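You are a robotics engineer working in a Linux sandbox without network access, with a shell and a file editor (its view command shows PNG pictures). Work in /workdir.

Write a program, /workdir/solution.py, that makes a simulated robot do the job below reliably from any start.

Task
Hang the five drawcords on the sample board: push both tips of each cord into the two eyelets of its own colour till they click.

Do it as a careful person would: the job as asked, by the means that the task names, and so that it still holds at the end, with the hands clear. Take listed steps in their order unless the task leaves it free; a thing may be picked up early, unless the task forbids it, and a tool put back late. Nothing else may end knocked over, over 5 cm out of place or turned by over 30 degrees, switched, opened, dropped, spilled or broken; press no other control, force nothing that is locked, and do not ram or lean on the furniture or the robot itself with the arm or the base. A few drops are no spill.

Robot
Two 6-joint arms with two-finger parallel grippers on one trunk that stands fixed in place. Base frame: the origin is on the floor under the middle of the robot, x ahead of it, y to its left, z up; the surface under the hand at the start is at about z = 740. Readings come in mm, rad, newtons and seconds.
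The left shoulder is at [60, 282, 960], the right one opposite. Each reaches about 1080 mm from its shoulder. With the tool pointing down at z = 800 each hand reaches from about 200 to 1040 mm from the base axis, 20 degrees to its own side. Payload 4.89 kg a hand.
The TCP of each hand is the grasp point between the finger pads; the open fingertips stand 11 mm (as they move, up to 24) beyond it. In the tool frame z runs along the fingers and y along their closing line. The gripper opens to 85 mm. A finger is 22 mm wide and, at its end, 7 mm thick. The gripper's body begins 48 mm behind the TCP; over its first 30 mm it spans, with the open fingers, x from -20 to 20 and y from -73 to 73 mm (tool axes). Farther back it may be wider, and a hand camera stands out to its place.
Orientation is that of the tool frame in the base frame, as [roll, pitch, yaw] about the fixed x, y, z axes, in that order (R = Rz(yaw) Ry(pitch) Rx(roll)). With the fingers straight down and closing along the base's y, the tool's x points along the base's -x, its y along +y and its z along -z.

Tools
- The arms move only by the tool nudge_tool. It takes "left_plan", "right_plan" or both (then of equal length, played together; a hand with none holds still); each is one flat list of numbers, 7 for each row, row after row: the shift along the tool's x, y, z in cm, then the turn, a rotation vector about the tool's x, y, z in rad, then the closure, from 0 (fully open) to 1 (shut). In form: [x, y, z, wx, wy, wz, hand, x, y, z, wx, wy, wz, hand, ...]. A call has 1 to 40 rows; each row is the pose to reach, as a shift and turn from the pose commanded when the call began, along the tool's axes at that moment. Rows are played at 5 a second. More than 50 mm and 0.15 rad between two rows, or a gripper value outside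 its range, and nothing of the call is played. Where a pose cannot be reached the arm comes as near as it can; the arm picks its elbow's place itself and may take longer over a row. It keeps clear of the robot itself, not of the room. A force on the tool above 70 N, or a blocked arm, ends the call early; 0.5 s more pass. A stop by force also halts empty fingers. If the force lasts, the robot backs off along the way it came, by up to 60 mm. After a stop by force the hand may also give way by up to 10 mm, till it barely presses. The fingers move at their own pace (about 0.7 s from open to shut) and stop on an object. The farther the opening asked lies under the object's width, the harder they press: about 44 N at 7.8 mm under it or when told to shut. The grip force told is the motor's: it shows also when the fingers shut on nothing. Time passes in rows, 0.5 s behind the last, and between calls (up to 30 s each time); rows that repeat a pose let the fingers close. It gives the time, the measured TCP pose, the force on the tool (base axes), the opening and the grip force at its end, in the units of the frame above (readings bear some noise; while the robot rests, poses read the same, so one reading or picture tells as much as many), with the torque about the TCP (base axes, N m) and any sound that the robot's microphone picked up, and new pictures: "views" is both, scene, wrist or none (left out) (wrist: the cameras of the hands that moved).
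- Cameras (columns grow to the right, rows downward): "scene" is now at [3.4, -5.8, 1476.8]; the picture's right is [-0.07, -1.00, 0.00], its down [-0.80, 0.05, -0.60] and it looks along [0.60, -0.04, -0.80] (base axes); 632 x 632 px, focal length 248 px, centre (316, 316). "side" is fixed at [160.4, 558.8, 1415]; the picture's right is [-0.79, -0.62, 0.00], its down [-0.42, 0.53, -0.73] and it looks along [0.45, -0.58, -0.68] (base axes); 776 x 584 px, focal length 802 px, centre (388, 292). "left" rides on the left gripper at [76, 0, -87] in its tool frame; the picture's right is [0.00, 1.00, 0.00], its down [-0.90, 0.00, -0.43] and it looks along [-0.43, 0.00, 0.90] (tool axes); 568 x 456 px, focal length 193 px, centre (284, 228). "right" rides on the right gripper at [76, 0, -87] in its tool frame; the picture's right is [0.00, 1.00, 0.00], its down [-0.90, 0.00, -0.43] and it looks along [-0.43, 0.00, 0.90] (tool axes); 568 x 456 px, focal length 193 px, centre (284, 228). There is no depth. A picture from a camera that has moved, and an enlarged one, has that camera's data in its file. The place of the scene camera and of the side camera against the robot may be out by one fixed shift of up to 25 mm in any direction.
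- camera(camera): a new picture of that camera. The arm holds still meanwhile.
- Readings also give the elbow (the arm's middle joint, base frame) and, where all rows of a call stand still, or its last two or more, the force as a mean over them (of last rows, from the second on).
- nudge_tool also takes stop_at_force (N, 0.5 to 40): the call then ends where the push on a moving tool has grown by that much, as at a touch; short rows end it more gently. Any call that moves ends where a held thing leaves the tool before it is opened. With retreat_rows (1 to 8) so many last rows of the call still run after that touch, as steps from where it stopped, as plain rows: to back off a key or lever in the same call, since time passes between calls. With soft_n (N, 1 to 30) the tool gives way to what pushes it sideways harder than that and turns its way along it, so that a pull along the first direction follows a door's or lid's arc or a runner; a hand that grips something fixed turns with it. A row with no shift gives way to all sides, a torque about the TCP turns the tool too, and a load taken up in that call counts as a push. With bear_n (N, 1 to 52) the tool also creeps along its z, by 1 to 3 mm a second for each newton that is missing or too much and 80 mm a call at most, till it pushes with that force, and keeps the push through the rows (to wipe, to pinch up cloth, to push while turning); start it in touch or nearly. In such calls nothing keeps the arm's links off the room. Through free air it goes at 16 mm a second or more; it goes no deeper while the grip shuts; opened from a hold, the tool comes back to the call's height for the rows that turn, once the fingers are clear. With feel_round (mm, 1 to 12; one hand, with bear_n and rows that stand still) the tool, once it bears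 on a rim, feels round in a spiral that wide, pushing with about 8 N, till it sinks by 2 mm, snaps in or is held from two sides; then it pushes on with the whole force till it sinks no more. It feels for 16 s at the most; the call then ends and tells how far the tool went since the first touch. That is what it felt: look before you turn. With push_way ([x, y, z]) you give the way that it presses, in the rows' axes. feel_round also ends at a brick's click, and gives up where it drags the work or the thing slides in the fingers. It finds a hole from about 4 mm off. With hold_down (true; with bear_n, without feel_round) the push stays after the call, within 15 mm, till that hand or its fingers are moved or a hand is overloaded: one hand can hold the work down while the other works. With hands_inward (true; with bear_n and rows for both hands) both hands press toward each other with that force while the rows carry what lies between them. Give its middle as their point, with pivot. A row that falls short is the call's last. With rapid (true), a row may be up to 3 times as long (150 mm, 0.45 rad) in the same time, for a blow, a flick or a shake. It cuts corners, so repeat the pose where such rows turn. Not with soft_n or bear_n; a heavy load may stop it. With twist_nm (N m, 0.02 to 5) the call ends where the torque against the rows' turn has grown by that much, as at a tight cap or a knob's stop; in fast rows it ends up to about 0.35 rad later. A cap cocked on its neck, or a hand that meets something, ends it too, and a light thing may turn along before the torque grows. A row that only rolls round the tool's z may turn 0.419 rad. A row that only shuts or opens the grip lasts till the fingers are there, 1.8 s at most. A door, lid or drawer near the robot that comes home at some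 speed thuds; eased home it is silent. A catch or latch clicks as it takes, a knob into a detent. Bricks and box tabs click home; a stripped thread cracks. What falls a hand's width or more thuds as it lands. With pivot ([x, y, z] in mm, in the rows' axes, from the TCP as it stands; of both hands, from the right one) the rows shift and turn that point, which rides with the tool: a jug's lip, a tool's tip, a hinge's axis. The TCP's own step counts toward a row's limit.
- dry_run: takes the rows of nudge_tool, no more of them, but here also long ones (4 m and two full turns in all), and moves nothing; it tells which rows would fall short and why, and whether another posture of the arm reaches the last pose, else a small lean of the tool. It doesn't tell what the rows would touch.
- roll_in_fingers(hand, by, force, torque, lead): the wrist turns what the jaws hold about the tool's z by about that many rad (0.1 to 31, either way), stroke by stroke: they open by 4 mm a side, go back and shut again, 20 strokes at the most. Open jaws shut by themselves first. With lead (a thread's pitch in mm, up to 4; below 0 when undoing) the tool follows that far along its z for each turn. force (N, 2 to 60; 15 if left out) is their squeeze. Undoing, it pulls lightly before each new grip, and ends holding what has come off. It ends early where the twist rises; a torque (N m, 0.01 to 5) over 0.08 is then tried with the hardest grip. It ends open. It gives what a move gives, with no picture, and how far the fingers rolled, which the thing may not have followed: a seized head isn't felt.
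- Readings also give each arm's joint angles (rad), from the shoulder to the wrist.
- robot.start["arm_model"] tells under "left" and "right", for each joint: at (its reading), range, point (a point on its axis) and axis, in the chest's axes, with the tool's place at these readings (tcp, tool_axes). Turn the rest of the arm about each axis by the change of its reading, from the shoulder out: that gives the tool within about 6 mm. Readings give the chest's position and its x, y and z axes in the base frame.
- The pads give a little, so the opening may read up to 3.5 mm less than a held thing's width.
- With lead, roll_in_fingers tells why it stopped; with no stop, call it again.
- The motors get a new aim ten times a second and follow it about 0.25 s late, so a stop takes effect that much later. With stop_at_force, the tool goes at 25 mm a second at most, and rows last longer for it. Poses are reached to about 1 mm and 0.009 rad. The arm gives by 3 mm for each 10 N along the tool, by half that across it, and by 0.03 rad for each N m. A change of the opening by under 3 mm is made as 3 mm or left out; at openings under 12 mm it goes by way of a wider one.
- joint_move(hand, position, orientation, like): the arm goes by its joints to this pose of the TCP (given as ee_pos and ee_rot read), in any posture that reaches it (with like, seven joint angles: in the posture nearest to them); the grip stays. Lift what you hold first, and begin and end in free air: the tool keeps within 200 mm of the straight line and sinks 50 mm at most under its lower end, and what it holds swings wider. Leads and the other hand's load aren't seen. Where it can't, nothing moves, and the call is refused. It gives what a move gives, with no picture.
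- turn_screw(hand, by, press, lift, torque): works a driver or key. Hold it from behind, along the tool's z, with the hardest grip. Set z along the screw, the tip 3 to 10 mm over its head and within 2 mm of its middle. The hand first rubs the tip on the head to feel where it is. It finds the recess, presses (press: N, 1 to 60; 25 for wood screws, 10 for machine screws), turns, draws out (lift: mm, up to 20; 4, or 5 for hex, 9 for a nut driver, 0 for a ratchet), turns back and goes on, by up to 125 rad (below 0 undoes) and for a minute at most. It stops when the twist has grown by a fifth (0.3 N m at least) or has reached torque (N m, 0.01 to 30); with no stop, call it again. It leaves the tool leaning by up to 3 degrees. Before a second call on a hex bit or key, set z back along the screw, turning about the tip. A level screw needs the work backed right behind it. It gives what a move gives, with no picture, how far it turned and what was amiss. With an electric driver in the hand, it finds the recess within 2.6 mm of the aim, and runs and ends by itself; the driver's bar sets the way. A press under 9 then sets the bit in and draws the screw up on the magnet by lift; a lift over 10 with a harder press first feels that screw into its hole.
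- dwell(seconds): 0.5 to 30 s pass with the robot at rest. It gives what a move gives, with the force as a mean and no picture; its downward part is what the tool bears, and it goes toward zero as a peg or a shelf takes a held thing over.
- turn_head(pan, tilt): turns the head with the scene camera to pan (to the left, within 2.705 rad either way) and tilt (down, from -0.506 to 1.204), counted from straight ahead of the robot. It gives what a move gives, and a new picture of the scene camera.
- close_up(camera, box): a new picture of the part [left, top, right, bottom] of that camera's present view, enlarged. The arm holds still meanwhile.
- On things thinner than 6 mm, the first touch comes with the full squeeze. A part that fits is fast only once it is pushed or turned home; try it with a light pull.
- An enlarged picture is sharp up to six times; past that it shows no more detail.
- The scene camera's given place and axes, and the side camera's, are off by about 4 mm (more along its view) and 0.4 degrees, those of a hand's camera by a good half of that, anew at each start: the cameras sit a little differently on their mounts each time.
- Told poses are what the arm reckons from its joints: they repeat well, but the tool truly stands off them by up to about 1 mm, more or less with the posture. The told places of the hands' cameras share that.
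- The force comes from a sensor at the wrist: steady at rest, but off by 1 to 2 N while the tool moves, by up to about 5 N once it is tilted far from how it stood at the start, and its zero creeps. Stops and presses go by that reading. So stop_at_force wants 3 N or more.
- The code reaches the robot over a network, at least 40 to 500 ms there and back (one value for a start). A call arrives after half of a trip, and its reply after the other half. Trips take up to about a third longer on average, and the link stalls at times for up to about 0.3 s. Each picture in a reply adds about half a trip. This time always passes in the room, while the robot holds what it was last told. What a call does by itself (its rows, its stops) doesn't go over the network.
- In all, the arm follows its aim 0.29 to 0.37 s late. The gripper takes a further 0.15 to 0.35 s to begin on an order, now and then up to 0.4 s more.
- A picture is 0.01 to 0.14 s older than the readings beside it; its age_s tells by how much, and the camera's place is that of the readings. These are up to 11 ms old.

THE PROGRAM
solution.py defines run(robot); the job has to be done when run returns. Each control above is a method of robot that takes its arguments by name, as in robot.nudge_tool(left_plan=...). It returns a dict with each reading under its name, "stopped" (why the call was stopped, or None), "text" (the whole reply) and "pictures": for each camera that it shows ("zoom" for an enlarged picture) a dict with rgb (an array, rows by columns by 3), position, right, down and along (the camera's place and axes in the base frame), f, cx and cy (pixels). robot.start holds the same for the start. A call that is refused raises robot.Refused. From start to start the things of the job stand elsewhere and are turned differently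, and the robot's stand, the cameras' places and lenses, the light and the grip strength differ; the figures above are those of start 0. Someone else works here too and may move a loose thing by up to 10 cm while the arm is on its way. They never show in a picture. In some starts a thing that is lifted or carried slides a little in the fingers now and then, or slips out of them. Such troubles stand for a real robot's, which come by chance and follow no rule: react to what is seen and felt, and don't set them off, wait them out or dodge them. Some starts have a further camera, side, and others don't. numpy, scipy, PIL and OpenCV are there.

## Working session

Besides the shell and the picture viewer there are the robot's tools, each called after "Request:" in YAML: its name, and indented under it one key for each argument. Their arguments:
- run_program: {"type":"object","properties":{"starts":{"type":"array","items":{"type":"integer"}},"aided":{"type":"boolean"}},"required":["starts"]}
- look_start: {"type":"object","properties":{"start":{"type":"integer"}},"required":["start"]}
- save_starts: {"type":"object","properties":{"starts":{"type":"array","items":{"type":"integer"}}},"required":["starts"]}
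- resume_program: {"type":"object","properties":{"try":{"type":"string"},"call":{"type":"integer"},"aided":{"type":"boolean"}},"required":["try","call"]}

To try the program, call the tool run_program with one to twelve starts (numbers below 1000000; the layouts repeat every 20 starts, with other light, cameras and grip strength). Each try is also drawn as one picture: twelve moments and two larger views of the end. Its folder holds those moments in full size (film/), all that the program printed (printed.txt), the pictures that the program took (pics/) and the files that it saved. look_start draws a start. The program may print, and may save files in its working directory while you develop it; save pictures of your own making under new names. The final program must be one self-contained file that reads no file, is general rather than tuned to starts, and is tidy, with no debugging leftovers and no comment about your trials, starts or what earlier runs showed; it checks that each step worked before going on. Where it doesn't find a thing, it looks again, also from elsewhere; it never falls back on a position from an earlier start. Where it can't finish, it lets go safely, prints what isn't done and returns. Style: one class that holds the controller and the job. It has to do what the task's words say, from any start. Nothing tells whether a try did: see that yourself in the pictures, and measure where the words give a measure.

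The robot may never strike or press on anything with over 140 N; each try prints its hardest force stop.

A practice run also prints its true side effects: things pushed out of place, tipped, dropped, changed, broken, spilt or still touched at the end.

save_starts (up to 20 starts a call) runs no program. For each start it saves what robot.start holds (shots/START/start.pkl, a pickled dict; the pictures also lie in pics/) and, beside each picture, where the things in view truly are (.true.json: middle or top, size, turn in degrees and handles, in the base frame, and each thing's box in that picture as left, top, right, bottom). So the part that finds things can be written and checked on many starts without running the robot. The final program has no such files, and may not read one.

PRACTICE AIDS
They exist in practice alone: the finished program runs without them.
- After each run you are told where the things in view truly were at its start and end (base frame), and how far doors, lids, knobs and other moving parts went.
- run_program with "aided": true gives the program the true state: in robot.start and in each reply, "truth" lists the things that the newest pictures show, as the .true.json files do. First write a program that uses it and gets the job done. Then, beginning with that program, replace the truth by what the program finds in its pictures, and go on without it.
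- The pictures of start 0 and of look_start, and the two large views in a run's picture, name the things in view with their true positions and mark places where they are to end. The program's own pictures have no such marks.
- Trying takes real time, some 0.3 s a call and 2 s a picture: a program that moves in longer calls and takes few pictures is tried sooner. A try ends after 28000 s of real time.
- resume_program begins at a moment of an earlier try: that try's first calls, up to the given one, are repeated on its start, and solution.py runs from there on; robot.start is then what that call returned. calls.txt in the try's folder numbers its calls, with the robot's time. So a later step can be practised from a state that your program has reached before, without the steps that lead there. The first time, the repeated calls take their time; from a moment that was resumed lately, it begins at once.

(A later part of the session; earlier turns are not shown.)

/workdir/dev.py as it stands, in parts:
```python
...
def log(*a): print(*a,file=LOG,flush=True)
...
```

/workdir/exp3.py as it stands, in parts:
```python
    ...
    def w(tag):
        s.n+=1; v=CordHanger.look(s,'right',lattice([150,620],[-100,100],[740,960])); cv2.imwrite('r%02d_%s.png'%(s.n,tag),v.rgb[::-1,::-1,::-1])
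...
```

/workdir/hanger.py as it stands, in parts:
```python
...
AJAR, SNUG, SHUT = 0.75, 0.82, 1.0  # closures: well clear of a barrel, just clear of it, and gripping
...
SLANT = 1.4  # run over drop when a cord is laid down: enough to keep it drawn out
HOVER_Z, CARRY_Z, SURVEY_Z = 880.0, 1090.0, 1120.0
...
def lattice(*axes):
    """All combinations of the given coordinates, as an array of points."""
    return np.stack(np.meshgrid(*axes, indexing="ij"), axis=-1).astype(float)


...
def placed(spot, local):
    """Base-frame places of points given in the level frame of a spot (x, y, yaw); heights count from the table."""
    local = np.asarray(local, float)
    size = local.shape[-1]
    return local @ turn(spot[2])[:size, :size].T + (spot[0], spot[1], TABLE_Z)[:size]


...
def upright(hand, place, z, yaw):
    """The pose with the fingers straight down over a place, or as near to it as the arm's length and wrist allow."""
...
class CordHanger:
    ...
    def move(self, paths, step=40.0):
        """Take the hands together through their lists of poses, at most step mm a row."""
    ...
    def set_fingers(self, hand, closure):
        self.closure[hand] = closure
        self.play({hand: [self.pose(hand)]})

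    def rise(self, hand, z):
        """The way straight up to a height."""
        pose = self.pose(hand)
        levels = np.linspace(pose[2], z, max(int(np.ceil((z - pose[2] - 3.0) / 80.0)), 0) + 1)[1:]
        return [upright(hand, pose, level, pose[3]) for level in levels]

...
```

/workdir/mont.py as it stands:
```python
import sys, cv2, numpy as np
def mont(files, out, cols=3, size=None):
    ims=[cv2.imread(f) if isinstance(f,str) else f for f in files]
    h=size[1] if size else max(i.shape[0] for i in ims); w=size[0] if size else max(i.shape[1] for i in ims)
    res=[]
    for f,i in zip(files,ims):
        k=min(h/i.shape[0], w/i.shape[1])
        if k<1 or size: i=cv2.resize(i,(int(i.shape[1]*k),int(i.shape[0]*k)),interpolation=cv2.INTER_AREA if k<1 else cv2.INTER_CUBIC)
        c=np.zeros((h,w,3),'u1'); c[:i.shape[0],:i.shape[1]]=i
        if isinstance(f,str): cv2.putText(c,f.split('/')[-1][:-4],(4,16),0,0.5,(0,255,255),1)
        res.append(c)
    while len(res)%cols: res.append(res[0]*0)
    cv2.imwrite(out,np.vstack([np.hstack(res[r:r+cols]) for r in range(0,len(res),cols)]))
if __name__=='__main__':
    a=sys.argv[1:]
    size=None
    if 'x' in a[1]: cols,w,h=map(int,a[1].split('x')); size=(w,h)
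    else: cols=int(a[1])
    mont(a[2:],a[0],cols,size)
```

```bash
cd /workdir && sed -n 760,1200p hanger.py
```

```text
        tip = fit_tip(views, colour, spot) if len(views) > 1 else None
        if tip is None or not -1.2 < tip[4] < 0.72:
            raise RuntimeError(f"the {COLOURS[colour]} cord's tip can't be taken as it lies")
        spot = np.append(tip[:2], wrist_yaw(hand, tip[[0, 1, 3]]))
        self.move({hand: [upright(hand, spot, HOVER_Z, spot[2])]})
        return spot, tip[2] - TABLE_Z, tip[4]

    def pick(self, hand, colour, spot, by_tip):
        """Take a cord at about this spot, by a tip's barrel or else by its bare length.

        A tip that may not lie flat is first measured in space, and the hand leans to take it squarely.
        """
        self.closure[hand] = AJAR
        doubtful = by_tip and (colour in self.unruly or self.balks or self.misses_at(spot))
        self.misses.append(spot)
        spot, height, tilt = (self.sight(hand, colour, spot) if doubtful
                              else (self.aim(hand, colour, spot, by_tip), TIP_RADIUS, 0.0))
        pitch = np.clip(np.clip(tilt, -0.08, 0.08) - tilt, -0.55, 0.7)
        if doubtful and not hand_fits(self.heights_beside(colour), spot, 2 * TIP_RADIUS, pitch):
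            raise RuntimeError(f"the hand has no room at the {COLOURS[colour]} cord's tip")
        grip = np.array([*placed(spot, (0.0, 0.0, height)), spot[2], pitch, 0.0])
        fingers = np.append(tool_axes(grip)[:, 2], (0.0, 0.0, 0.0))
        touch = FINGER_LENGTH - (height - FINGER_SIDE * abs(np.sin(pitch))) / np.cos(pitch)

        def standoff():
            return (grip - self.pose(hand)) @ fingers

        self.move({hand: [grip - (touch + lift) * fingers for lift in (70.0, 20.0)]})
        highest = max(touch + 2.5, FINGER_LENGTH - 3.5) if by_tip else touch + 6.0
        if not self.feel(hand, grip - (touch - 6.0) * fingers, 4.0) or standoff() > highest:
            raise RuntimeError("the fingers did not come down on the table")
        level = standoff() + 1.0
        self.grip_z, self.tilt = TABLE_Z + TIP_RADIUS + level, tilt + pitch
        self.move({hand: [grip - level * fingers]})
        self.set_fingers(hand, SHUT)
        if not (10.0 < self.opening(hand) < 13.5 if by_tip else 1.5 < self.opening(hand) < 6.0):
            self.set_fingers(hand, AJAR)
            raise RuntimeError(f"the fingers missed the {COLOURS[colour]} cord")
        self.misses.pop()

    def lay(self, hand, end, trail, drop):
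        """Lift the held cord clear, then bring it down this far on a slant to a pose, so that it trails out behind."""
        top = upright(hand, end[:2] + placed((0, 0, trail), (SLANT * drop, 0.0)), end[2] + drop, end[3])
        self.move({hand: self.rise(hand, CARRY_Z) + [upright(hand, top, CARRY_Z, top[3]), top]}, step=30.0)
        self.check_hold(hand)
        self.move({hand: [end]}, step=25.0)
        self.check_hold(hand)

    def check_hold(self, hand):
        if not self.holds(hand):
            raise RuntimeError("the cord slipped out of the fingers")

    def let_go(self, hand):
        self.set_fingers(hand, AJAR)
        self.move({hand: self.rise(hand, HOVER_Z)})

    def put_down(self, hand):
        """Set what the hand holds on the table, clear of the board and the hung cords, and let go."""
        pose, spot = self.pose(hand), self.refuge
        if spot is None:
            along, across = (pose[:2] - self.board[:2]) @ turn(self.board[2])[:2, :2]
            spot = np.append(placed(self.board, (min(along, -LOOP_LENGTH - 20.0), across)), pose[3])
        if pose[2] > self.grip_z + 10.0:
            high = max(pose[2], self.grip_z + 70.0)
            back = placed(self.board, (-max(PIN_LENGTH + 10.0 - self.gap(hand), 0.0), 0.0)) - self.board[:2]
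            self.move({hand: [upright(hand, pose[:2] + back, z, pose[3]) for z in (pose[2], high)]
                       + [upright(hand, spot, z, spot[2]) for z in (high, self.grip_z + 25.0)]}, step=20.0)
            self.feel(hand, upright(hand, spot, self.grip_z, spot[2]), 4.0)
        self.let_go(hand)

    def at_eyelet(self, hand, eyelet, gap, above=0.0):
        """The pose that holds a tip in line with an eyelet, with this gap between its barrel and the board."""
        place = placed(self.board, EYELETS[eyelet] - (HOLD_BACK + gap, 0, 0))
        return upright(hand, place, self.grip_z + EYELET_HEIGHT - TIP_RADIUS + above, self.board[2])

    def gap(self, hand):
        """How far the held barrel is from the board."""
        return (self.board[:2] - self.pose(hand)[:2]) @ turn(self.board[2])[:2, 0] - HOLD_BACK

    def plug(self, hand, eyelet):
        """Push the held tip straight into an eyelet till it clicks.

        A pin that misses is felt into the hole. One that then sticks lies aslant in the fingers, the way that
        it missed, and the hand leans to make up for that.
        """
        hole, ahead = placed(self.board, EYELETS[eyelet]), turn(self.board[2])[:, 0]
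        grip = np.array([0.0, 0.0, self.grip_z - TABLE_Z - TIP_RADIUS])
        pin = grip - (HOLD_BACK + PIN_LENGTH) * np.array([np.cos(self.tilt), 0.0, np.sin(self.tilt)])  # in tool axes
        lean, spreads, expected = self.tilt, [4.0, 9.0], pin[2]

        def sunk(depth):
            pose = np.array([0.0, 0.0, 0.0, self.board[2], lean, 0.0])
            pose[:3] = hole + depth * ahead - tool_axes(pose) @ pin
            return pose

        def offset():
            return self.pose(hand)[:3] + self.axes(hand) @ pin - hole

        self.snapped = False
        self.balks += 1
        while -0.65 < lean < 0.2:
            self.move({hand: [sunk(-5.0)]}, step=8.0)
            self.feel(hand, sunk(3 * PIN_LENGTH), 22.0)
            if not self.snapped and offset() @ ahead > PIN_LENGTH / 2:
                self.feel(hand, sunk(3 * PIN_LENGTH), 40.0)
            if self.snapped:
                self.clicked.add(eyelet)
                self.balks = 0
                return
            self.check_hold(hand)
            depth = offset() @ ahead
            self.move({hand: [self.pose(hand) - np.append((depth + 5.0) * ahead, (0.0, 0.0, 0.0))]}, step=8.0)
            if abs(pin[2] - expected) > 1.5:
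                lean -= 0.13 * np.sign(pin[2] - expected)
            elif spreads:
                self.play({hand: [self.pose(hand)] * 3}, bear_n=8.0, feel_round=spreads.pop(0), push_way=[-1.0, 0.0, 0.0])
                if offset() @ ahead > depth + 1.0:
                    pin -= (offset() - offset() @ ahead * ahead) @ self.axes(hand)
            else:
                break
        raise RuntimeError("the tip did not click into its eyelet")

    def straddle(self, hand, eyelet):
        """Bring the fingers down on both sides of a tip that is in an eyelet."""
        self.closure[hand] = AJAR
        self.grip_z = TABLE_Z + FINGER_LENGTH + 1.5
        self.move({partner(hand): self.rest(partner(hand)),
                   hand: [self.at_eyelet(hand, eyelet, 1.0, above) for above in (150.0, 35.0)]})
        if self.feel(hand, self.at_eyelet(hand, eyelet, 1.0), 5.0):
            raise RuntimeError("the fingers met something beside the eyelet")

    def unfold(self, hand, eyelet):
        """Sweep the cord behind a straddled tip into line with it, pinch it there and draw it lightly taut."""
        self.set_fingers(hand, WIDE)
        for gap, above in ((1.0, -12.0), (55.0, -39.0), (85.0, -39.0)):
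            if self.feel(hand, self.at_eyelet(hand, eyelet, gap, above), 5.0, step=4.0):
                return
        self.set_fingers(hand, SHUT)
        if self.holds(hand) and not self.feel(hand, self.at_eyelet(hand, eyelet, 85.0, -11.0), 5.0, step=5.0):
            self.feel(hand, self.at_eyelet(hand, eyelet, 112.0, -11.0), 3.0, step=0.7)

    def comb(self, hand, colour, eyelet):
        """Let a cord that hangs by one tip run through the fingers along the table, and draw it taut on the way.

        This takes out its bends, opens a fold at its free tip and leaves that tip on the open table.
        """
        root, end = self.comb_line(eyelet)
        length, yaw = np.linalg.norm(end - root), np.arctan2(*(root - end)[::-1])

        def draw(distance, force, step):
            return self.feel(hand, upright(hand, placed((*root, yaw), (-distance, 0.0)), self.grip_z, yaw), force, step)

        def drawn():
            return np.linalg.norm(self.pose(hand)[:2] - root)

        def slide(closure, distance):
            self.set_fingers(hand, closure)
            return any(not draw(distance, 4.0, 5.0) for _ in range(4))

        self.combs[colour] += 1
        self.balks = 0
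        self.misses.clear()
        self.straddle(hand, eyelet)
        self.unfold(hand, eyelet)
        if self.holds(hand):
            draw(drawn() - 12.0, 4.0, 5.0)
            slide(LOOSE, 0.57 * length)
            self.set_fingers(hand, SHUT)
        if self.holds(hand):
            draw(drawn() + 30.0, 3.0, 0.8)
            slide(SNUG, length)
        self.let_go(hand)

    def hang_first(self, hand, colour, spot):
        """Plug one tip, with the rest of the cord laid out before the board."""
        side = 1 if colour in self.unruly or self.bends_right(colour, spot) else -1
        eyelet = self.eyelets_of(colour)[0 if side > 0 else 1]
        self.laid.clear()
        self.pick(hand, colour, spot, True)
        self.lay(hand, self.at_eyelet(hand, eyelet, PIN_LENGTH + 12.0), self.board[2] + np.pi + 0.2 * side, 200.0)
        self.plug(hand, eyelet)
        self.let_go(hand)

    def hang_second(self, hand, colour, spot, eyelet):
        """Bring the free tip of a half-hung cord round to the other eyelet and plug it."""
        self.pick(hand, colour, spot, True)
        start, end = self.pose(hand), self.at_eyelet(hand, eyelet, PIN_LENGTH + 20.0, above=25.0)
        self.refuge = start[[0, 1, 3]]
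        lifted = start + 0.1 * (end - start) + (0.0, 0.0, 50.0, 0.0, 0.0, 0.0)
        self.move({hand: [lifted, end, self.at_eyelet(hand, eyelet, PIN_LENGTH + 12.0)]}, step=25.0)
        self.check_hold(hand)
        self.plug(hand, eyelet)
        if colour in self.unruly:
            self.unfold(hand, eyelet)
        self.let_go(hand)

    def unplug(self, hand, eyelet):
        """Draw a tip out of its eyelet and put it on the table."""
        self.straddle(hand, eyelet)
        self.set_fingers(hand, SHUT)
        self.check_hold(hand)
        self.clicked.discard(eyelet)
        self.move({hand: [self.at_eyelet(hand, eyelet, PIN_LENGTH + 10.0)]}, step=4.0)
        self.put_down(hand)

    def lay_aside(self, colour):
        """Pinch a cord near its middle and lay it where it hinders least; false if no hand can take it."""
        options = [(*self.parking_spot(colour, hand), hand, spots[0])
                   for hand in SIDES if (spots := self.grasps(colour, hand, False))]
        if not options:
            return False
        _, goal, hand, spot = min(options, key=lambda option: option[0] - 0.002 * SIDES[option[2]] * option[3][1])
        self.pick(hand, colour, spot, False)
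        pinch = self.pose(hand)[[0, 1, 3]]
        yaw = wrist_yaw(hand, goal + (0, 0, np.pi / 2 if self.bends_right(colour, pinch) else -np.pi / 2))
        self.lay(hand, upright(hand, goal, self.grip_z + 15.0, yaw), goal[2], 170.0)
        self.feel(hand, upright(hand, goal, self.grip_z + 1.0, yaw), 4.0)
        self.let_go(hand)
        self.laid.add(colour)
        self.balks = 0
        return True

    # The job

    def make_room(self, colour):
        """Lay aside a cord that is in this colour's way; false if there is none that can be."""
        return any(self.lay_aside(other) for other in self.in_the_way(colour) if other not in self.laid)

    def finish_cord(self, colour):
        """Go on with a cord that has a tip in an eyelet: plug the other, or else comb it, or else draw it out again."""
        left, right = self.eyelets_of(colour)
        hand = self.hands_for(colour)[0]
        loose = [eyelet for eyelet in (left, right) if eyelet in self.filled - self.clicked]
        done, free = (left, right) if left in self.clicked else (right, left)
        grasps = self.tip_grasps(colour) if self.combs[colour] or colour not in self.unruly else []
        if loose:
            self.unplug(hand, loose[0])
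        elif grasps and self.balks < 2:
            self.hang_second(grasps[0][0], colour, grasps[0][1], free)
        elif self.combs[colour] < 3:
            self.unruly.add(colour)
            if not self.make_room(colour):
                self.comb(hand, colour, done)
        else:
            self.unplug(hand, done)

    def begin_cord(self, colour):
        """Make room for a cord, or make a tip easy to take, or else plug that tip; false if nothing can be done.

        A folded tip goes first, since combing starts there. Otherwise it is the tip that belongs on the left.
        """
        cord = self.cords[colour]
        self.combs[colour] = 0
        if any(is_folded(cord, np.append(placed(tip, (-HOLD_BACK - 2.0, 0.0)), tip[2])) for tip in find_tips(cord)):
            self.unruly.add(colour)
        if self.make_room(colour):
            return True
        grasps = self.tip_grasps(colour)
        best = ([grasp for grasp in grasps if is_folded(cord, grasp[1])]
                or [grasp for grasp in grasps if self.bends_right(colour, grasp[1])])
        grasps = best or grasps
        handy = self.balks < 2 and (best or grasps and colour in self.laid)
        if not handy and self.lay_aside(colour):
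            return True
        if grasps:
            self.hang_first(grasps[0][0], colour, grasps[0][1])
        return bool(grasps)

    def step(self):
        """Do the next thing. Cords are hung from left to right, so that free tips land clear of those that hang."""
        self.refuge = None
        for self.target in self.pending():
            if self.filled & set(self.eyelets_of(self.target)):
                self.finish_cord(self.target)
                return
        for self.target in self.pending():
            if self.target in self.cords and self.begin_cord(self.target):
                return
        self.misses.clear()
        raise RuntimeError("no cord that is left can be taken")

    def free_hands(self):
        """After a setback, leave nothing held and both hands above the work."""
        for hand in SIDES:
            for action in (self.put_down if self.holds(hand) else self.let_go, self.let_go):
                try:
                    action(hand)
                    break
                except (RuntimeError, self.robot.Refused) as trouble:
                    print(f"While freeing the {hand} hand: {trouble}")

    def run(self):
        self.move({hand: self.rest(hand) for hand in SIDES})
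        for hand in SIDES:
            self.calibrate(hand)
        if not self.locate_board():
            print("Not done: the sample board was not found, so no cord is hung.")
            return
        for _ in range(MAX_STEPS):
            try:
                self.survey()
                if not self.pending():
                    print("All five cords are hung.")
                    return
                self.step()
            except (RuntimeError, self.robot.Refused) as trouble:
                print(f"Setback: {trouble}")
                self.free_hands()
        print("Not done: not hung by both tips:", ", ".join(COLOURS[colour] for colour in self.pending()))


def run(robot):
    CordHanger(robot).run()
```

```bash
cd /workdir && cat build.sh dev.py resume.py exp2.py exp3.py brief.sh; ls runs/030_start11 | head -50; ls runs/030_start11/film; sed -n 1,40p runs/030_start11/calls.txt | cut -c1-220
```

```text
#!/bin/sh
# usage: build.sh [survey limit] [extra file]
cd /workdir; (cat hanger.py dev.py; echo "LIMIT=${1:-40}"; [ -n "$2" ] && cat $2) > solution.py; python3 -m py_compile solution.py


# ---- development hooks
import sys, time, pickle, traceback
np.set_printoptions(precision=2, suppress=True, linewidth=200)
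PAL=np.array([[0,0,255],[0,220,255],[255,80,0],[255,255,255],[0,0,0],[60,90,130],[0,200,0],[128,0,128]],'u1')
LOG=None
def log(*a): print(*a,file=LOG,flush=True)
def draw(s,marks=()):
    im=PAL[s.labels].copy(); im[s.heights>LOW]=(im[s.heights>LOW]*0.5+(0,100,0)).astype('u1')
    for c,m in s.cords.items():
        im[grown(m,3)&~grown(m,2)]=(PAL[c]*0.5+60).astype('u1')
    for sp,col in marks:
        a=(sp[:2]-MAP_ORIGIN)[::-1]; b=(placed(sp,(35.0,0))-MAP_ORIGIN)[::-1]
        cv2.circle(im,tuple(a.astype(int)),9,col,1); cv2.line(im,tuple(a.astype(int)),tuple(b.astype(int)),col,2)
    return np.ascontiguousarray(im[::-1,::-1][60:,130:-130])
class Dev(CordHanger):
    n=0; calls=0; ns=0; limit=1e9
    def play(s,rows,**o):
        super().play(rows,**o); r=s.readings; s.calls+=1
        extra=[l for l in r['text'].split('\n') if not l.startswith(('left','right','clock','chest','head'))]
        for h in rows:
            log('   ',s.calls,r['clock'],h[0],len(rows[h]),s.pose(h),'err',(s.pose(h)-rows[h][-1])[:3],'F',r[h+'_contact_force'],'w',r[h+'_gripper_width'],o or '',(r['stopped'] or '')[14:70],[e[:70] for e in extra if e and not e.startswith('stopped')] or '')
    def look(s,hand,points,**k):
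        s.calls+=1; v=super().look(hand,points,**k); s.views.append({k:x for k,x in vars(v).items() if k!='tints'}); return v
    views=[]
    def survey(s):
        s.ns+=1
        if s.ns>s.limit: raise SystemError('limit')
        s.views=[]; t=time.process_time(); super().survey()
        log('SURVEY',s.ns,'call',s.calls,'t',s.readings['clock'],'cpu %.1f'%(time.process_time()-t),'filled',sorted(s.filled),'clicked',len(s.clicked),'edge',s.edge,{COLOURS[c]:int(m.sum()) for c,m in s.cords.items()})
        s.marks=[(t,(255,0,255)) for c,m in s.cords.items() for t in find_tips(m)]
        cv2.imwrite('map%02d.png'%s.ns,draw(s,s.marks))
        pickle.dump(dict(views=s.views,board=s.board,order=s.order,filled=s.filled,clicked=s.clicked,labels=cv2.imencode('.png',s.labels)[1],target=s.target),open('survey%02d.pkl'%s.ns,'wb'))
    def pick(s,hand,colour,spot,by_tip):
        log('  PICK',hand,COLOURS[colour],spot,'tip' if by_tip else 'pinch','target',COLOURS[s.target])
        s.marks.append((spot,(0,255,0))); cv2.imwrite('map%02d.png'%s.ns,draw(s,s.marks))
        try: super().pick(hand,colour,spot,by_tip)
        except RuntimeError:
            cv2.imwrite('miss%02d.png'%s.ns,draw(s,s.marks)); raise
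    def sight(s,hand,colour,spot):
        k=len(s.views)
        try: r=super().sight(hand,colour,spot)
        finally: pickle.dump([dict(colour=colour,spot=spot,views=s.views[k:])],open('tip%02d.pkl'%s.ns,'wb'))
        log('  SIGHT yaw %d h %.1f tilt %d'%(np.degrees(r[0][2]),r[1],np.degrees(r[2]))); return r
    def lay(s,hand,end,trail,*a):
        log('  LAY',end,round(trail,2)); super().lay(hand,end,trail,*a)
    def plug(s,hand,eyelet):
        t=s.readings['clock']
        try: super().plug(hand,eyelet)
        finally: log('  PLUG',hand,eyelet,eyelet in s.clicked,'t %.1f'%(s.readings['clock']-t),'seat',s.pose(hand)-s.at_eyelet(hand,eyelet,0.0))
    def snap(s,hand,pt,tag,r=120):
        s.n+=1; s.calls+=1; v=CordHanger.look(s,hand,pt+lattice([-r,r],[-r,r],[-30,40])); cv2.imwrite('r%02d_%s.png'%(s.n,tag),v.rgb[:,:,::-1])
    def unfold(s,hand,eyelet):
        log('  UNFOLD',hand,eyelet); super().unfold(hand,eyelet); log('  held' if eyelet in s.clicked else '  POPPED')
    def comb(s,hand,colour,eyelet):
        log('  COMB',hand,eyelet); super().comb(hand,colour,eyelet); log('  end',(s.pose(hand)[:2]-placed(s.board,EYELETS[eyelet])[:2]).round())
    def finish_cord(s,colour):
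        k=min(s.filled&set(s.eyelets_of(colour)))
        for t in find_tips(s.cords[colour]) if colour in s.cords else []:
            log('  FREE',COLOURS[colour],k,(t[:2]-placed(s.board,EYELETS[k])[:2]).round(),round(np.degrees(t[2])))
        return super().finish_cord(colour)
    def unplug(s,hand,eyelet):
        log('  UNPLUG',hand,eyelet); super().unplug(hand,eyelet)
    def free_hands(s):
        log('  SETBACK',sys.exc_info()[1]); super().free_hands()
    def locate_board(s):
        ok=super().locate_board(); log('BOARD',s.board,s.order,s.mount); return ok
def run(robot):
    global LOG
    LOG=open('log.txt','w'); d=Dev(robot); d.limit=LIMIT
    try: d.run()
    except SystemError: print('limit')
    except Exception: traceback.print_exc(file=LOG); LOG.flush(); raise
    print('surveys',d.ns,'clock',d.readings['clock'])
def resumed(robot):
    global LOG
    LOG=open('log.txt','w')
    st=dict(robot.start); pics={}
    for h in SIDES:
        r=robot.camera(camera=h); pics[h]=r['pictures'][h]
    st=dict(robot.dwell(seconds=0.5)); st['pictures']=pics
    class R:
        start=st
        def __getattr__(s,k): return getattr(robot,k)
    s=Dev(R()); s.limit=LIMIT
    s.move({hand: s.rest(hand) for hand in SIDES})
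    for hand in SIDES: s.calibrate(hand)
    s.locate_board(); s.survey(); s.clicked=set(s.filled); s.read_map()
    return s
class Exp(Dev):
    def witness(s,hand,pt,tag):
        o=partner(hand); s.n+=1; s.calls+=1
        v=CordHanger.look(s,o,pt+lattice([-190,150],[-100,100],[0,60])); cv2.imwrite('r%02d_%s.png'%(s.n,tag),v.rgb[:,:,::-1])
    def comb(s,hand,eyelet,angle=0.45):
        root=placed(s.board,EYELETS[eyelet,:2]-(28.0,0)); yaw=s.board[2]+angle
        def at(d,h=0.0): return upright(hand,root-placed((0,0,yaw),(d,0.0)),TABLE_Z+FINGER_LENGTH+1.5+h,yaw)
        o=partner(hand); mid=np.append(at(170)[:2],TABLE_Z)
        s.move({o:[np.array([mid[0],mid[1]+SIDES[o]*330,930.0,-SIDES[o]*np.pi/2,-0.9,0.0])]})
        def dist(): return np.linalg.norm(s.pose(hand)[:2]-root)
        s.feel(hand,at(dist()-12.0),4.0,step=5.0)
        s.set_fingers(hand,0.65)
        for k in range(3):
            stop=s.feel(hand,at(200.0),4.0,step=5.0); s.witness(hand,mid,'at%d'%dist())
            if not stop: break
        s.set_fingers(hand,SHUT)
        if s.holds(hand):
            s.feel(hand,at(dist()+30.0,1.0),3.0,step=0.8); s.witness(hand,mid,'taut')
        s.set_fingers(hand,0.82)
        for d in (240,260,280,300,320,350):
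            stop=s.feel(hand,at(d),4.0,step=5.0); s.witness(hand,mid,'at%d'%dist())
        s.let_go(hand); s.witness(hand,mid,'left')
        s.move({o:s.rest(o)})
    def unfold(s,hand,eyelet):
        super().unfold(hand,eyelet)
        if len(s.clicked&set(s.eyelets_of(s.target)))==1: s.comb(hand,eyelet)
    def room(s,colour):
        r=super().room(colour)
        if colour in s.cords and any(is_folded(s.cords[colour],np.append(placed(t,(-16.0,0)),t[2])) for t in find_tips(s.cords[colour])):
            e=EYELETS[s.eyelets_of(colour)[0],:2]
            r=r|grown(outline(placed(s.board,e+np.array([[-100,-30],[-101,-31],[-365,-165]]))),40)
        return r
Dev=Exp
def run(robot):
    s=resumed(robot)
    try:
        while s.pending():
            try: s.step()
            except (RuntimeError,robot.Refused) as e: print(e); s.free_hands()
            s.survey()
    except SystemError: print('limit')
    except Exception: traceback.print_exc(file=LOG); LOG.flush(); raise
def run(robot):
    global LOG
    LOG=open('log.txt','w')
    st=dict(robot.start); pics={}
    for h in SIDES:
        r=robot.camera(camera=h); pics[h]=r['pictures'][h]
    st=dict(robot.dwell(seconds=0.5)); st['pictures']=pics
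    class R:
        start=st
        def __getattr__(s,k): return getattr(robot,k)
    s=Dev(R()); s.closure['left']=SHUT; s.grip_z=765.1
    s.move({'right':[np.array([380.,-340.,960.,np.pi/2,-0.95,0])]})
    def w(tag):
        s.n+=1; v=CordHanger.look(s,'right',lattice([150,620],[-100,100],[740,960])); cv2.imwrite('r%02d_%s.png'%(s.n,tag),v.rgb[::-1,::-1,::-1])
    w('top'); a=s.pose('left'); b=np.array([279.95,-14.28,780.1,-1.58,0,0])
    for k in (0.25,0.5,0.75,1.0):
        s.move({'left':[a+k*(b-a)]},step=25.0); w('slant')
    s.feel('left',b-(0,0,14,0,0,0),4.0); w('down')
    s.set_fingers('left',AJAR); w('open')
    s.move({'left':s.rise('left',HOVER_Z)}); w('up')
#!/bin/sh
# usage: brief.sh run_dir [first map] : one line per step
cd /workdir; python3 - "$@" <<'P'
import sys,re,glob
from mont import mont
d=sys.argv[1]; first=int(sys.argv[2]) if len(sys.argv)>2 else 1; last=int(sys.argv[3]) if len(sys.argv)>3 else 999
out={}; n=0
for l in open(d+'/log.txt'):
    w=l.split()
    if not w or w[0].isdigit() or w[0] in('LAY','BOARD'): continue
    if w[0]=='SURVEY': n=int(w[1]); out[n]='%d c%s'%(n,w[3]); continue
    l=re.sub(r'\s+',' ',l.strip()); l=re.sub(r' target \w+','',l); l=re.sub(r' seat.*','',l); l=re.sub(r'(\d)\.\d* ',r'\1 ',l)
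    out[n]=out.get(n,'')+' | '+l[:60]
for k,v in out.items():
    if first<=k<=last: print(v)
mont(sorted(glob.glob(d+'/map*.png'))[first-1:last][:21],'view/a.png',7,(274,290))
P
calls.txt
film
film.png
log.txt
map01.png
map02.png
map03.png
map04.png
map05.png
map06.png
map07.png
map08.png
map09.png
map10.png
map11.png
map12.png
map13.png
map14.png
map15.png
map16.png
map17.png
map18.png
map19.png
map20.png
map21.png
map22.png
map23.png
map24.png
map25.png
map26.png
map27.png
map28.png
miss09.png
miss10.png
pics
printed.txt
solution.py
survey01.pkl
survey02.pkl
survey03.pkl
survey04.pkl
survey05.pkl
survey06.pkl
survey07.pkl
survey08.pkl
survey09.pkl
survey10.pkl
survey11.pkl
survey12.pkl
survey13.pkl
00_0s.png
01_21s.png
02_59s.png
03_86s.png
04_111s.png
05_159s.png
06_209s.png
07_295s.png
08_366s.png
09_455s.png
10_629s.png
11_694s.png
1 1.7 s nudge_tool
2 1.8 s close_up
3 2.0 s close_up
4 2.9 s nudge_tool
5 5.2 s nudge_tool
6 5.3 s close_up
7 7.5 s nudge_tool
8 7.6 s close_up
9 10.1 s nudge_tool
10 10.2 s close_up
11 10.5 s close_up
12 11.9 s nudge_tool
13 12.0 s close_up
14 12.3 s close_up
15 14.9 s nudge_tool
16 15.0 s close_up
17 15.2 s close_up
18 21.1 s nudge_tool
19 21.2 s close_up
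20 23.1 s nudge_tool
21 25.4 s nudge_tool
22 26.3 s nudge_tool
23 27.6 s nudge_tool
24 33.5 s nudge_tool
25 36.5 s nudge_tool
26 38.4 s nudge_tool
27 39.7 s nudge_tool
28 41.1 s nudge_tool
29 44.6 s nudge_tool
30 44.7 s close_up
31 44.9 s close_up
32 46.4 s nudge_tool
33 46.5 s close_up
34 46.7 s close_up
35 48.6 s nudge_tool
36 48.7 s close_up
37 48.9 s close_up
38 53.7 s nudge_tool
39 53.8 s close_up
40 55.7 s nudge_tool
```

```bash
cd /workdir && sed -n 1,30p runs/030_start11/log.txt | cut -c1-250; cat runs/030_start11/printed.txt | head -20; python3 mont.py view/a.png 3x600x600 runs/030_start11/map01.png runs/030_start11/map02.png runs/030_start11/film/02_59s.png
```

```text
    1 1.7 l 5 [ 469.9  329.8 1120.3   -0.     0.    -0. ] err [-0.1 -0.2  0.3] F [-0.7, -0.8, -0.1] w 85.1   
    1 1.7 r 5 [ 469.6 -329.6 1119.5   -0.    -0.     0. ] err [-0.4  0.4 -0.5] F [0.3, -0.6, 0.0] w 85.1   
    4 2.9 l 1 [ 469.8  330.  1120.3   -0.     0.     0. ] err [-0.2  0.   0.3] F [-0.6, -0.8, 0.1] w 85.1   
    4 2.9 r 1 [ 469.8 -329.5 1120.5   -0.     0.    -0. ] err [-0.2  0.5  0.5] F [0.8, 0.1, 0.1] w 85.1   
    5 5.2 r 8 [ 499.5   -21.   1059.5     0.     -0.45   -0.01] err [-0.5 -1.  -0.5] F [1.7, -1.8, -1.3] w 85.1   
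    7 7.5 r 5 [600.2   -8.7  910.4   -0.    -0.65   0.01] err [0.2 1.3 0.4] F [2.4, -2.4, -2.1] w 85.1   
BOARD [740.03  -8.67  -0.01] [0, 1, 2, 3, 4] {'left': array([-0.43,  1.25,  1.96]), 'right': array([0.02, 0.84, 1.74])}
    9 10.1 l 8 [ 602.3   163.2  1119.5    -0.01    0.25   -0.  ] err [ 0.64  0.54 -0.5 ] F [0.4, -0.4, 0.4] w 85.1   
    9 10.1 r 8 [ 597.1  -178.   1119.8    -0.01    0.25    0.  ] err [-1.31 -0.67 -0.2 ] F [-0.6, -0.5, 1.3] w 85.1   
    12 11.9 l 3 [ 602.    162.9  1120.     -0.01   -0.1     0.  ] err [0.34 0.24 0.  ] F [-0.7, -0.6, 0.0] w 85.1   
    12 11.9 r 3 [ 599.7  -176.7  1120.4    -0.01   -0.09   -0.  ] err [1.29 0.63 0.4 ] F [1.0, -0.7, -0.2] w 85.1   
    15 14.9 l 3 [ 720.3   160.6  1120.4    -0.01   -0.34   -0.  ] err [-1.35 -0.91  0.4 ] F [-0.4, -0.4, 0.4] w 85.1   
    15 14.9 r 3 [ 718.1  -178.6  1120.3    -0.01   -0.36    0.  ] err [-0.3  -0.13  0.3 ] F [0.9, -1.5, -1.0] w 85.1   
SURVEY 1 call 17 t 14.9 cpu 1.3 filled [] clicked 0 edge -501.0 {'red': 2395, 'yellow': 2121, 'blue': 2412, 'white': 2523, 'black': 1755}
  PICK left yellow [507.  163.   -1.4] pinch target red
    18 21.1 r 15 [ 470.1 -329.2 1121.    -0.     0.    -0. ] err [0.1 0.8 1. ] F [-0.4, -0.1, 0.0] w 85.1   
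    18 21.1 l 15 [508.8  163.9  879.1   -1.4    0.     0.01] err [ 1.8  0.9 -0.9] F [-0.8, -0.8, 0.4] w 21.5   
    20 23.1 l 4 [507.6 162.1 783.7  -1.4   0.   -0. ] err [-0.4  0.1 -0.3] F [-0.6, -0.8, 1.1] w 21.5   
    21 25.4 l 9 [507.6  162.3  764.1   -1.39   0.    -0.  ] err [-0.4  0.3  6.1] F [0.3, -0.6, 1.9] w 21.5 {'stop_at_force': 4.0}  9 (left hand): the force on the tool changed by as much 
    22 26.3 l 1 [508.5  162.4  765.1   -1.4   -0.01  -0.  ] err [0.5 0.4 0. ] F [-0.1, 0.0, 0.2] w 21.5   
    23 27.6 l 1 [508.5  162.4  765.2   -1.4   -0.01  -0.  ] err [0.  0.  0.1] F [-0.1, -0.2, 0.0] w 3.7   
  LAY [279.95 -14.28 780.1   -1.58   0.     0.  ] -0.01
    24 33.5 l 26 [518.   -18.   949.4   -1.58   0.01   0.  ] err [ 0.06 -1.45 -0.7 ] F [-0.1, -0.6, 1.0] w 3.7   
    25 36.5 l 12 [279.2  -14.2  780.6   -1.58  -0.     0.  ] err [-0.75  0.08  0.5 ] F [-0.6, -0.4, 0.7] w 3.7   
    26 38.4 l 5 [280.8  -14.6  766.    -1.58   0.    -0.01] err [ 0.85 -0.32 -0.1 ] F [-0.9, -0.9, 0.8] w 3.7 {'stop_at_force': 4.0}  
    27 39.7 l 1 [280.8  -14.6  766.1   -1.58   0.    -0.01] err [0.  0.  0.1] F [-0.8, -0.9, 0.7] w 21.5   
    28 41.1 l 4 [279.3  -14.6  880.    -1.58  -0.     0.  ] err [-1.5  0.   0. ] F [-0.3, -0.4, 0.2] w 21.5   ['heard: thud']
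    29 44.6 l 14 [ 601.4   161.7  1121.8    -0.01    0.25    0.  ] err [-0.26 -0.96  1.8 ] F [-0.9, -0.8, 0.4] w 21.5   
    29 44.6 r 14 [ 597.9  -178.   1120.     -0.01    0.25   -0.  ] err [-0.51 -0.67  0.  ] F [-1.3, 0.0, 1.3] w 85.1   
    32 46.4 l 3 [ 601.7   162.4  1119.5    -0.01   -0.1    -0.  ] err [ 0.04 -0.26 -0.5 ] F [-0.6, -0.5, 0.8] w 21.5   
Setback: the blue cord's tip can't be taken as it lies
Setback: the blue cord's tip can't be taken as it lies
Setback: no cord that is left can be taken
Setback: no cord that is left can be taken
Setback: no cord that is left can be taken
Setback: no cord that is left can be taken
Setback: no cord that is left can be taken
Setback: no cord that is left can be taken
Setback: no cord that is left can be taken
Setback: no cord that is left can be taken
Setback: no cord that is left can be taken
Setback: no cord that is left can be taken
Setback: no cord that is left can be taken
Setback: no cord that is left can be taken
limit
surveys 29 clock 694.4
```

View /workdir/view/a.png

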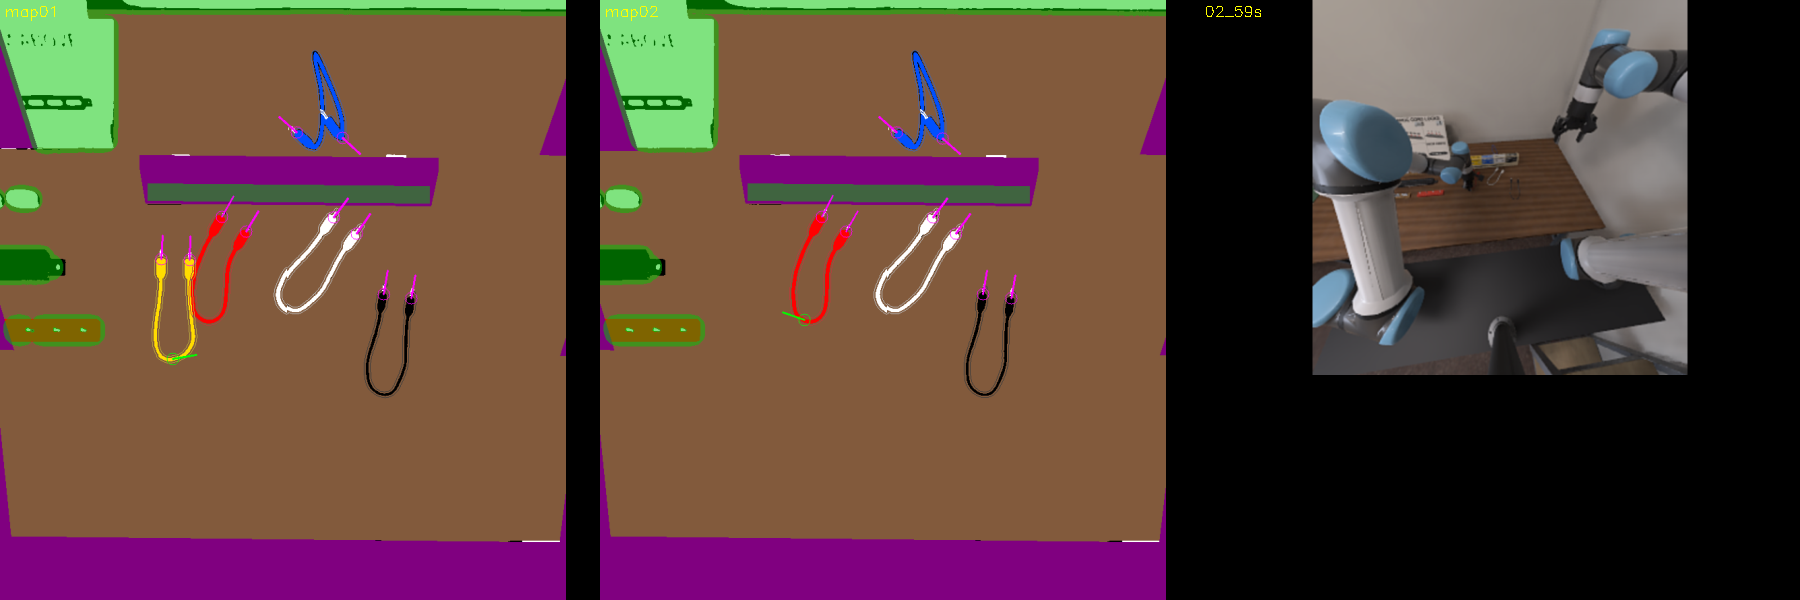

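```bash
cd /workdir && sed -i "s/np.array(\[380.,-340.,960.,np.pi\/2,-0.95,0\])/np.array([400.,-250.,930.,np.pi\/2,-0.7,0])/" exp3.py && ./build.sh 40 exp3.py && grep -n "400.,-250" solution.py
```

```text
1160:    s.move({'right':[np.array([400.,-250.,930.,np.pi/2,-0.7,0])]})
```

Request:
resume_program:
  try: "runs/030_start11"
  call: 24
  aided: true

```text
start 11: the program ran to its end; ended at 50 s after 19 calls; force stops 0; side effects: none; picture: runs/032_start11/film.png
truly, at the start (base frame, mm): red drawcord middle [622.0, 106.0, 743.0]; red cord tip middle [712.0, 94.0, 746.0], turned -121.0 degrees; red cord tip middle [691.0, 58.0, 746.0], turned -121.0 degrees; yellow drawcord middle [563.0, 161.0, 743.0]; yellow cord tip middle [650.0, 180.0, 746.0], turned -91.0 degrees; yellow cord tip middle [649.0, 138.0, 746.0], turned -91.0 degrees; blue drawcord middle [884.0, -64.0, 755.0]; blue cord tip middle [854.0, -70.0, 752.0], turned -69.0 degrees; white drawcord middle [630.0, -37.0, 743.0]; white cord tip middle [713.0, -69.0, 746.0], turned -125.0 degrees; white cord tip middle [689.0, -104.0, 746.0], turned -125.0 degrees; black drawcord middle [510.0, -155.0, 743.0]; black cord tip middle [599.0, -148.0, 746.0], turned -98.0 degrees; black cord tip middle [593.0, -189.0, 746.0], turned -98.0 degrees; large lock spring middle [550.0, 290.0, 763.0], turned -90.0 degrees; spring rack middle [550.0, 347.0, 750.0], turned -90.0 degrees
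truly, at the end (base frame, mm): red drawcord middle [621.0, 105.0, 743.0]; red cord tip middle [712.0, 94.0, 746.0], turned -120.0 degrees; red cord tip middle [691.0, 58.0, 746.0], turned -121.0 degrees; yellow drawcord middle [329.0, -16.0, 743.0]; yellow cord tip middle [416.0, 41.0, 746.0], turned -75.0 degrees; yellow cord tip middle [407.0, -82.0, 746.0], turned -110.0 degrees; blue drawcord middle [884.0, -64.0, 755.0]; blue cord tip middle [854.0, -70.0, 752.0], turned -69.0 degrees; white drawcord middle [630.0, -37.0, 743.0]; white cord tip middle [713.0, -69.0, 746.0], turned -125.0 degrees; white cord tip middle [689.0, -104.0, 746.0], turned -125.0 degrees; black drawcord middle [510.0, -155.0, 743.0]; black cord tip middle [599.0, -148.0, 746.0], turned -98.0 degrees; black cord tip middle [593.0, -189.0, 746.0], turned -98.0 degrees; large lock spring middle [550.0, 290.0, 763.0], turned -90.0 degrees
```

```bash
cd /workdir && python3 mont.py view/a.png 4x480x330 runs/032_start11/r0*.png; cat runs/032_start11/log.txt | cut -c1-200
```

```text
    1 38.5 r 15 [ 399.7  -250.2   930.3     1.57   -0.7    -0.  ] err [-0.3 -0.2  0.3] F [0.5, -0.4, 1.7] w 85.1   
    2 40.0 l 3 [457.8  -16.9  906.6   -1.58   0.01   0.  ] err [-0.61  0.02 -0.55] F [-0.6, -0.7, 1.0] w 3.7   
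    3 41.4 l 3 [399.4  -16.9  864.9   -1.58  -0.     0.  ] err [ 0.48 -0.86  0.1 ] F [-0.1, -0.6, 0.1] w 3.7   
    4 42.9 l 3 [339.2  -14.9  822.6   -1.58  -0.     0.  ] err [-0.24  0.26  0.15] F [0.3, 0.2, 0.4] w 3.7   
    5 44.4 l 3 [279.8  -13.1  780.3   -1.58  -0.     0.  ] err [-0.15  1.18  0.2 ] F [-0.2, 0.2, 0.5] w 3.7   
    6 46.2 l 5 [280.5  -14.3  766.1   -1.58   0.01   0.  ] err [ 0.55 -0.02  0.  ] F [-0.9, -0.1, 1.5] w 3.7 {'stop_at_force': 4.0}  
    7 47.7 l 1 [280.4  -14.2  766.    -1.58   0.01   0.  ] err [-0.1  0.1 -0.1] F [-0.8, -0.5, 1.7] w 21.5   
    8 49.4 l 4 [280.8  -14.7  880.4   -1.58  -0.    -0.  ] err [ 0.4 -0.5  0.4] F [-0.2, -0.1, -0.2] w 21.5   
```

View /workdir/view/a.png

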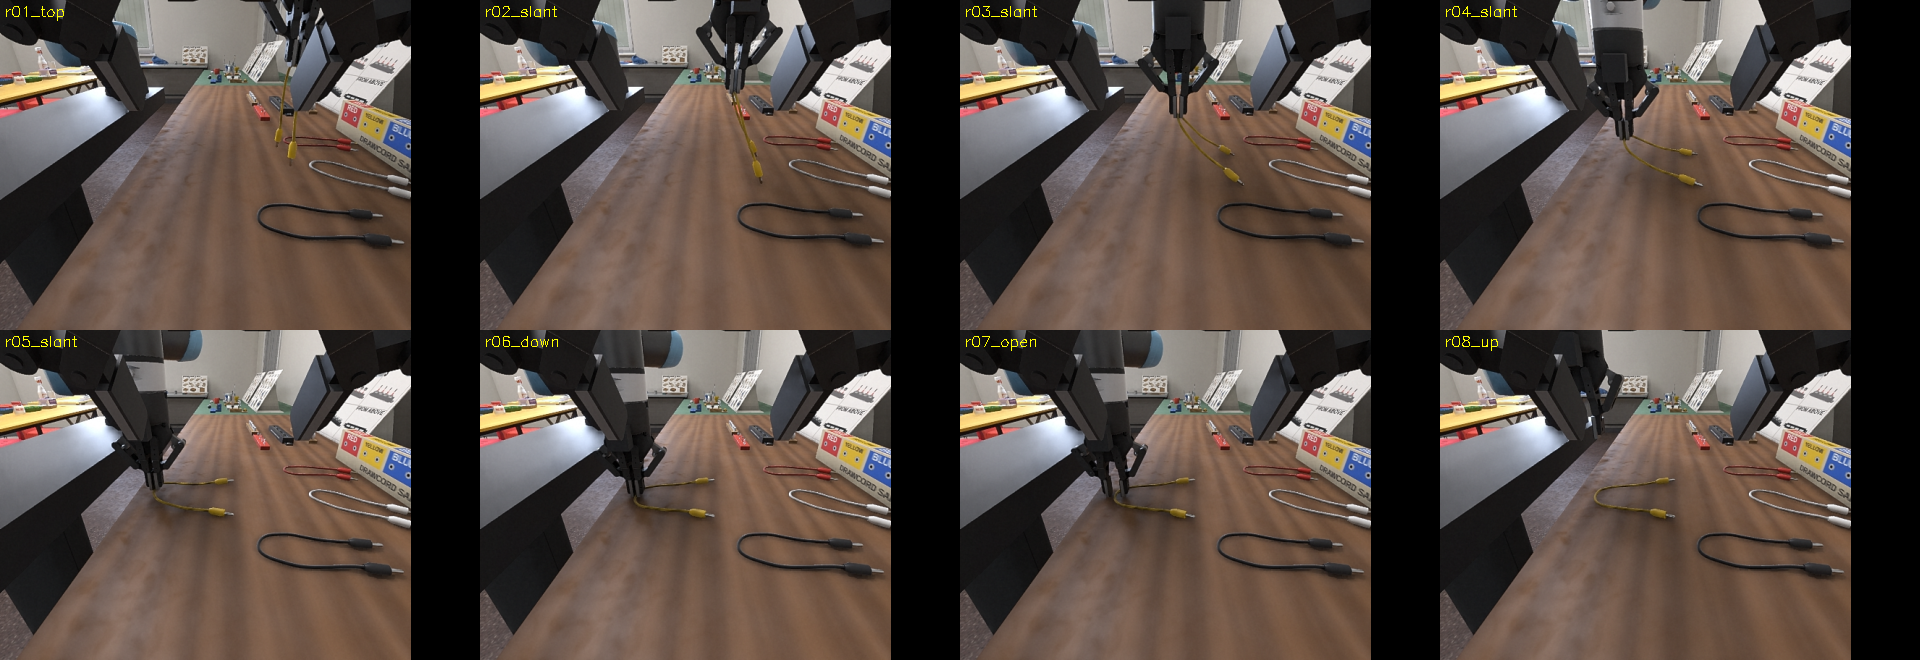

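```bash
cd /workdir && python3 - <<'P'
s=open('exp3.py').read()
a=s.index("    w('top')"); 
s=s[:a]+"""    w('down')
    s.set_fingers('left',AJAR); w('open')
    s.move({'left':s.rise('left',HOVER_Z)}); w('up')
"""
s=s.replace("lattice([150,620],[-100,100],[740,960])","lattice([100,480],[-60,100],[700,860])").replace("[400.,-250.,930.","[330.,-250.,930.")
open('exp4.py','w').write(s)
P
./build.sh 40 exp4.py
```

```text
(no output)
```

Request:
resume_program:
  try: "runs/030_start11"
  call: 26
  aided: true

```text
start 11: the program ran to its end; ended at 47 s after 9 calls; force stops 0; side effects: yellow drawcord is still touched; picture: runs/033_start11/film.png
truly, at the start (base frame, mm): red drawcord middle [622.0, 106.0, 743.0]; red cord tip middle [712.0, 94.0, 746.0], turned -121.0 degrees; red cord tip middle [691.0, 58.0, 746.0], turned -121.0 degrees; yellow drawcord middle [563.0, 161.0, 743.0]; yellow cord tip middle [650.0, 180.0, 746.0], turned -91.0 degrees; yellow cord tip middle [649.0, 138.0, 746.0], turned -91.0 degrees; blue drawcord middle [884.0, -64.0, 755.0]; blue cord tip middle [854.0, -70.0, 752.0], turned -69.0 degrees; white drawcord middle [630.0, -37.0, 743.0]; white cord tip middle [713.0, -69.0, 746.0], turned -125.0 degrees; white cord tip middle [689.0, -104.0, 746.0], turned -125.0 degrees; black drawcord middle [510.0, -155.0, 743.0]; black cord tip middle [599.0, -148.0, 746.0], turned -98.0 degrees; black cord tip middle [593.0, -189.0, 746.0], turned -98.0 degrees; large lock spring middle [550.0, 290.0, 763.0], turned -90.0 degrees; spring rack middle [550.0, 347.0, 750.0], turned -90.0 degrees
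truly, at the end (base frame, mm): red drawcord middle [621.0, 105.0, 743.0]; red cord tip middle [712.0, 94.0, 746.0], turned -120.0 degrees; red cord tip middle [691.0, 58.0, 746.0], turned -121.0 degrees; yellow drawcord middle [137.0, -21.0, 145.0]; yellow cord tip middle [168.0, 30.0, 66.0], turned -89.0 degrees; yellow cord tip middle [165.0, -69.0, 65.0], turned -97.0 degrees; blue drawcord middle [884.0, -64.0, 755.0]; white drawcord middle [630.0, -37.0, 743.0]; white cord tip middle [713.0, -69.0, 746.0], turned -125.0 degrees; white cord tip middle [689.0, -104.0, 746.0], turned -125.0 degrees; black drawcord middle [510.0, -155.0, 743.0]; black cord tip middle [599.0, -148.0, 746.0], turned -98.0 degrees; black cord tip middle [593.0, -189.0, 746.0], turned -98.0 degrees; large lock spring middle [550.0, 290.0, 763.0], turned -90.0 degrees
```

```bash
cd /workdir && python3 mont.py view/a.png 3x640x440 runs/033_start11/r0*.png
```

```text
(no output)
```

View /workdir/view/a.png

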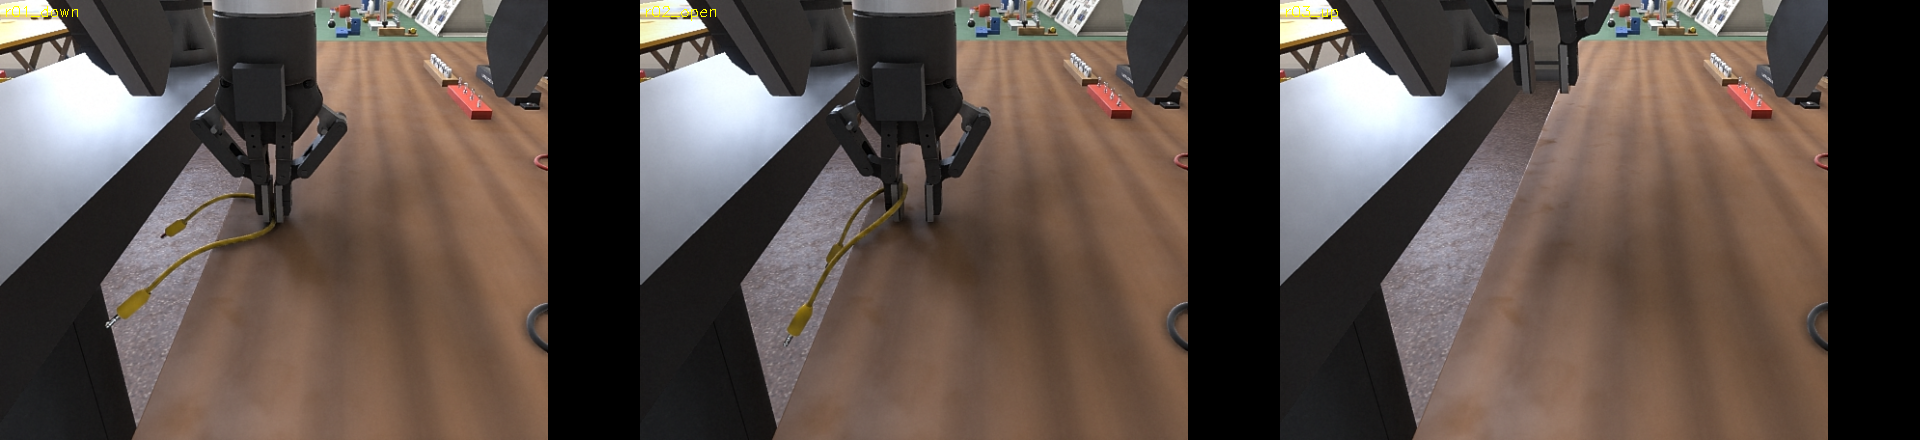

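```bash
cd /workdir && python3 - <<'P'
s=open('exp3.py').read()
a=s.index("    w('top')"); 
s=s[:a]+"""    hand='left'; end=np.array([279.95,-14.28,780.1,-1.58,0,0]); drop=170.; trail=-0.01
    top = upright(hand, end[:2] + placed((0, 0, trail), (SLANT * drop, 0.0)), end[2] + drop, end[3])
    s.move({hand: s.rise(hand, CARRY_Z) + [upright(hand, top, CARRY_Z, top[3]), top]}, step=30.0)
    for k in range(16):
        w('t%.2f'%s.robot.camera(camera='left')['clock'] if 0 else 'top')
    log(s.robot.dwell(seconds=0.5)['clock'])
"""
s=s.replace("lattice([150,620],[-100,100],[740,960])","lattice([400,620],[-60,30],[740,960])").replace("[400.,-250.,930.,np.pi/2,-0.7","[518.,-290.,900.,np.pi/2,-0.8")
open('exp4.py','w').write(s)
P
./build.sh 40 exp4.py
```

```text
(no output)
```

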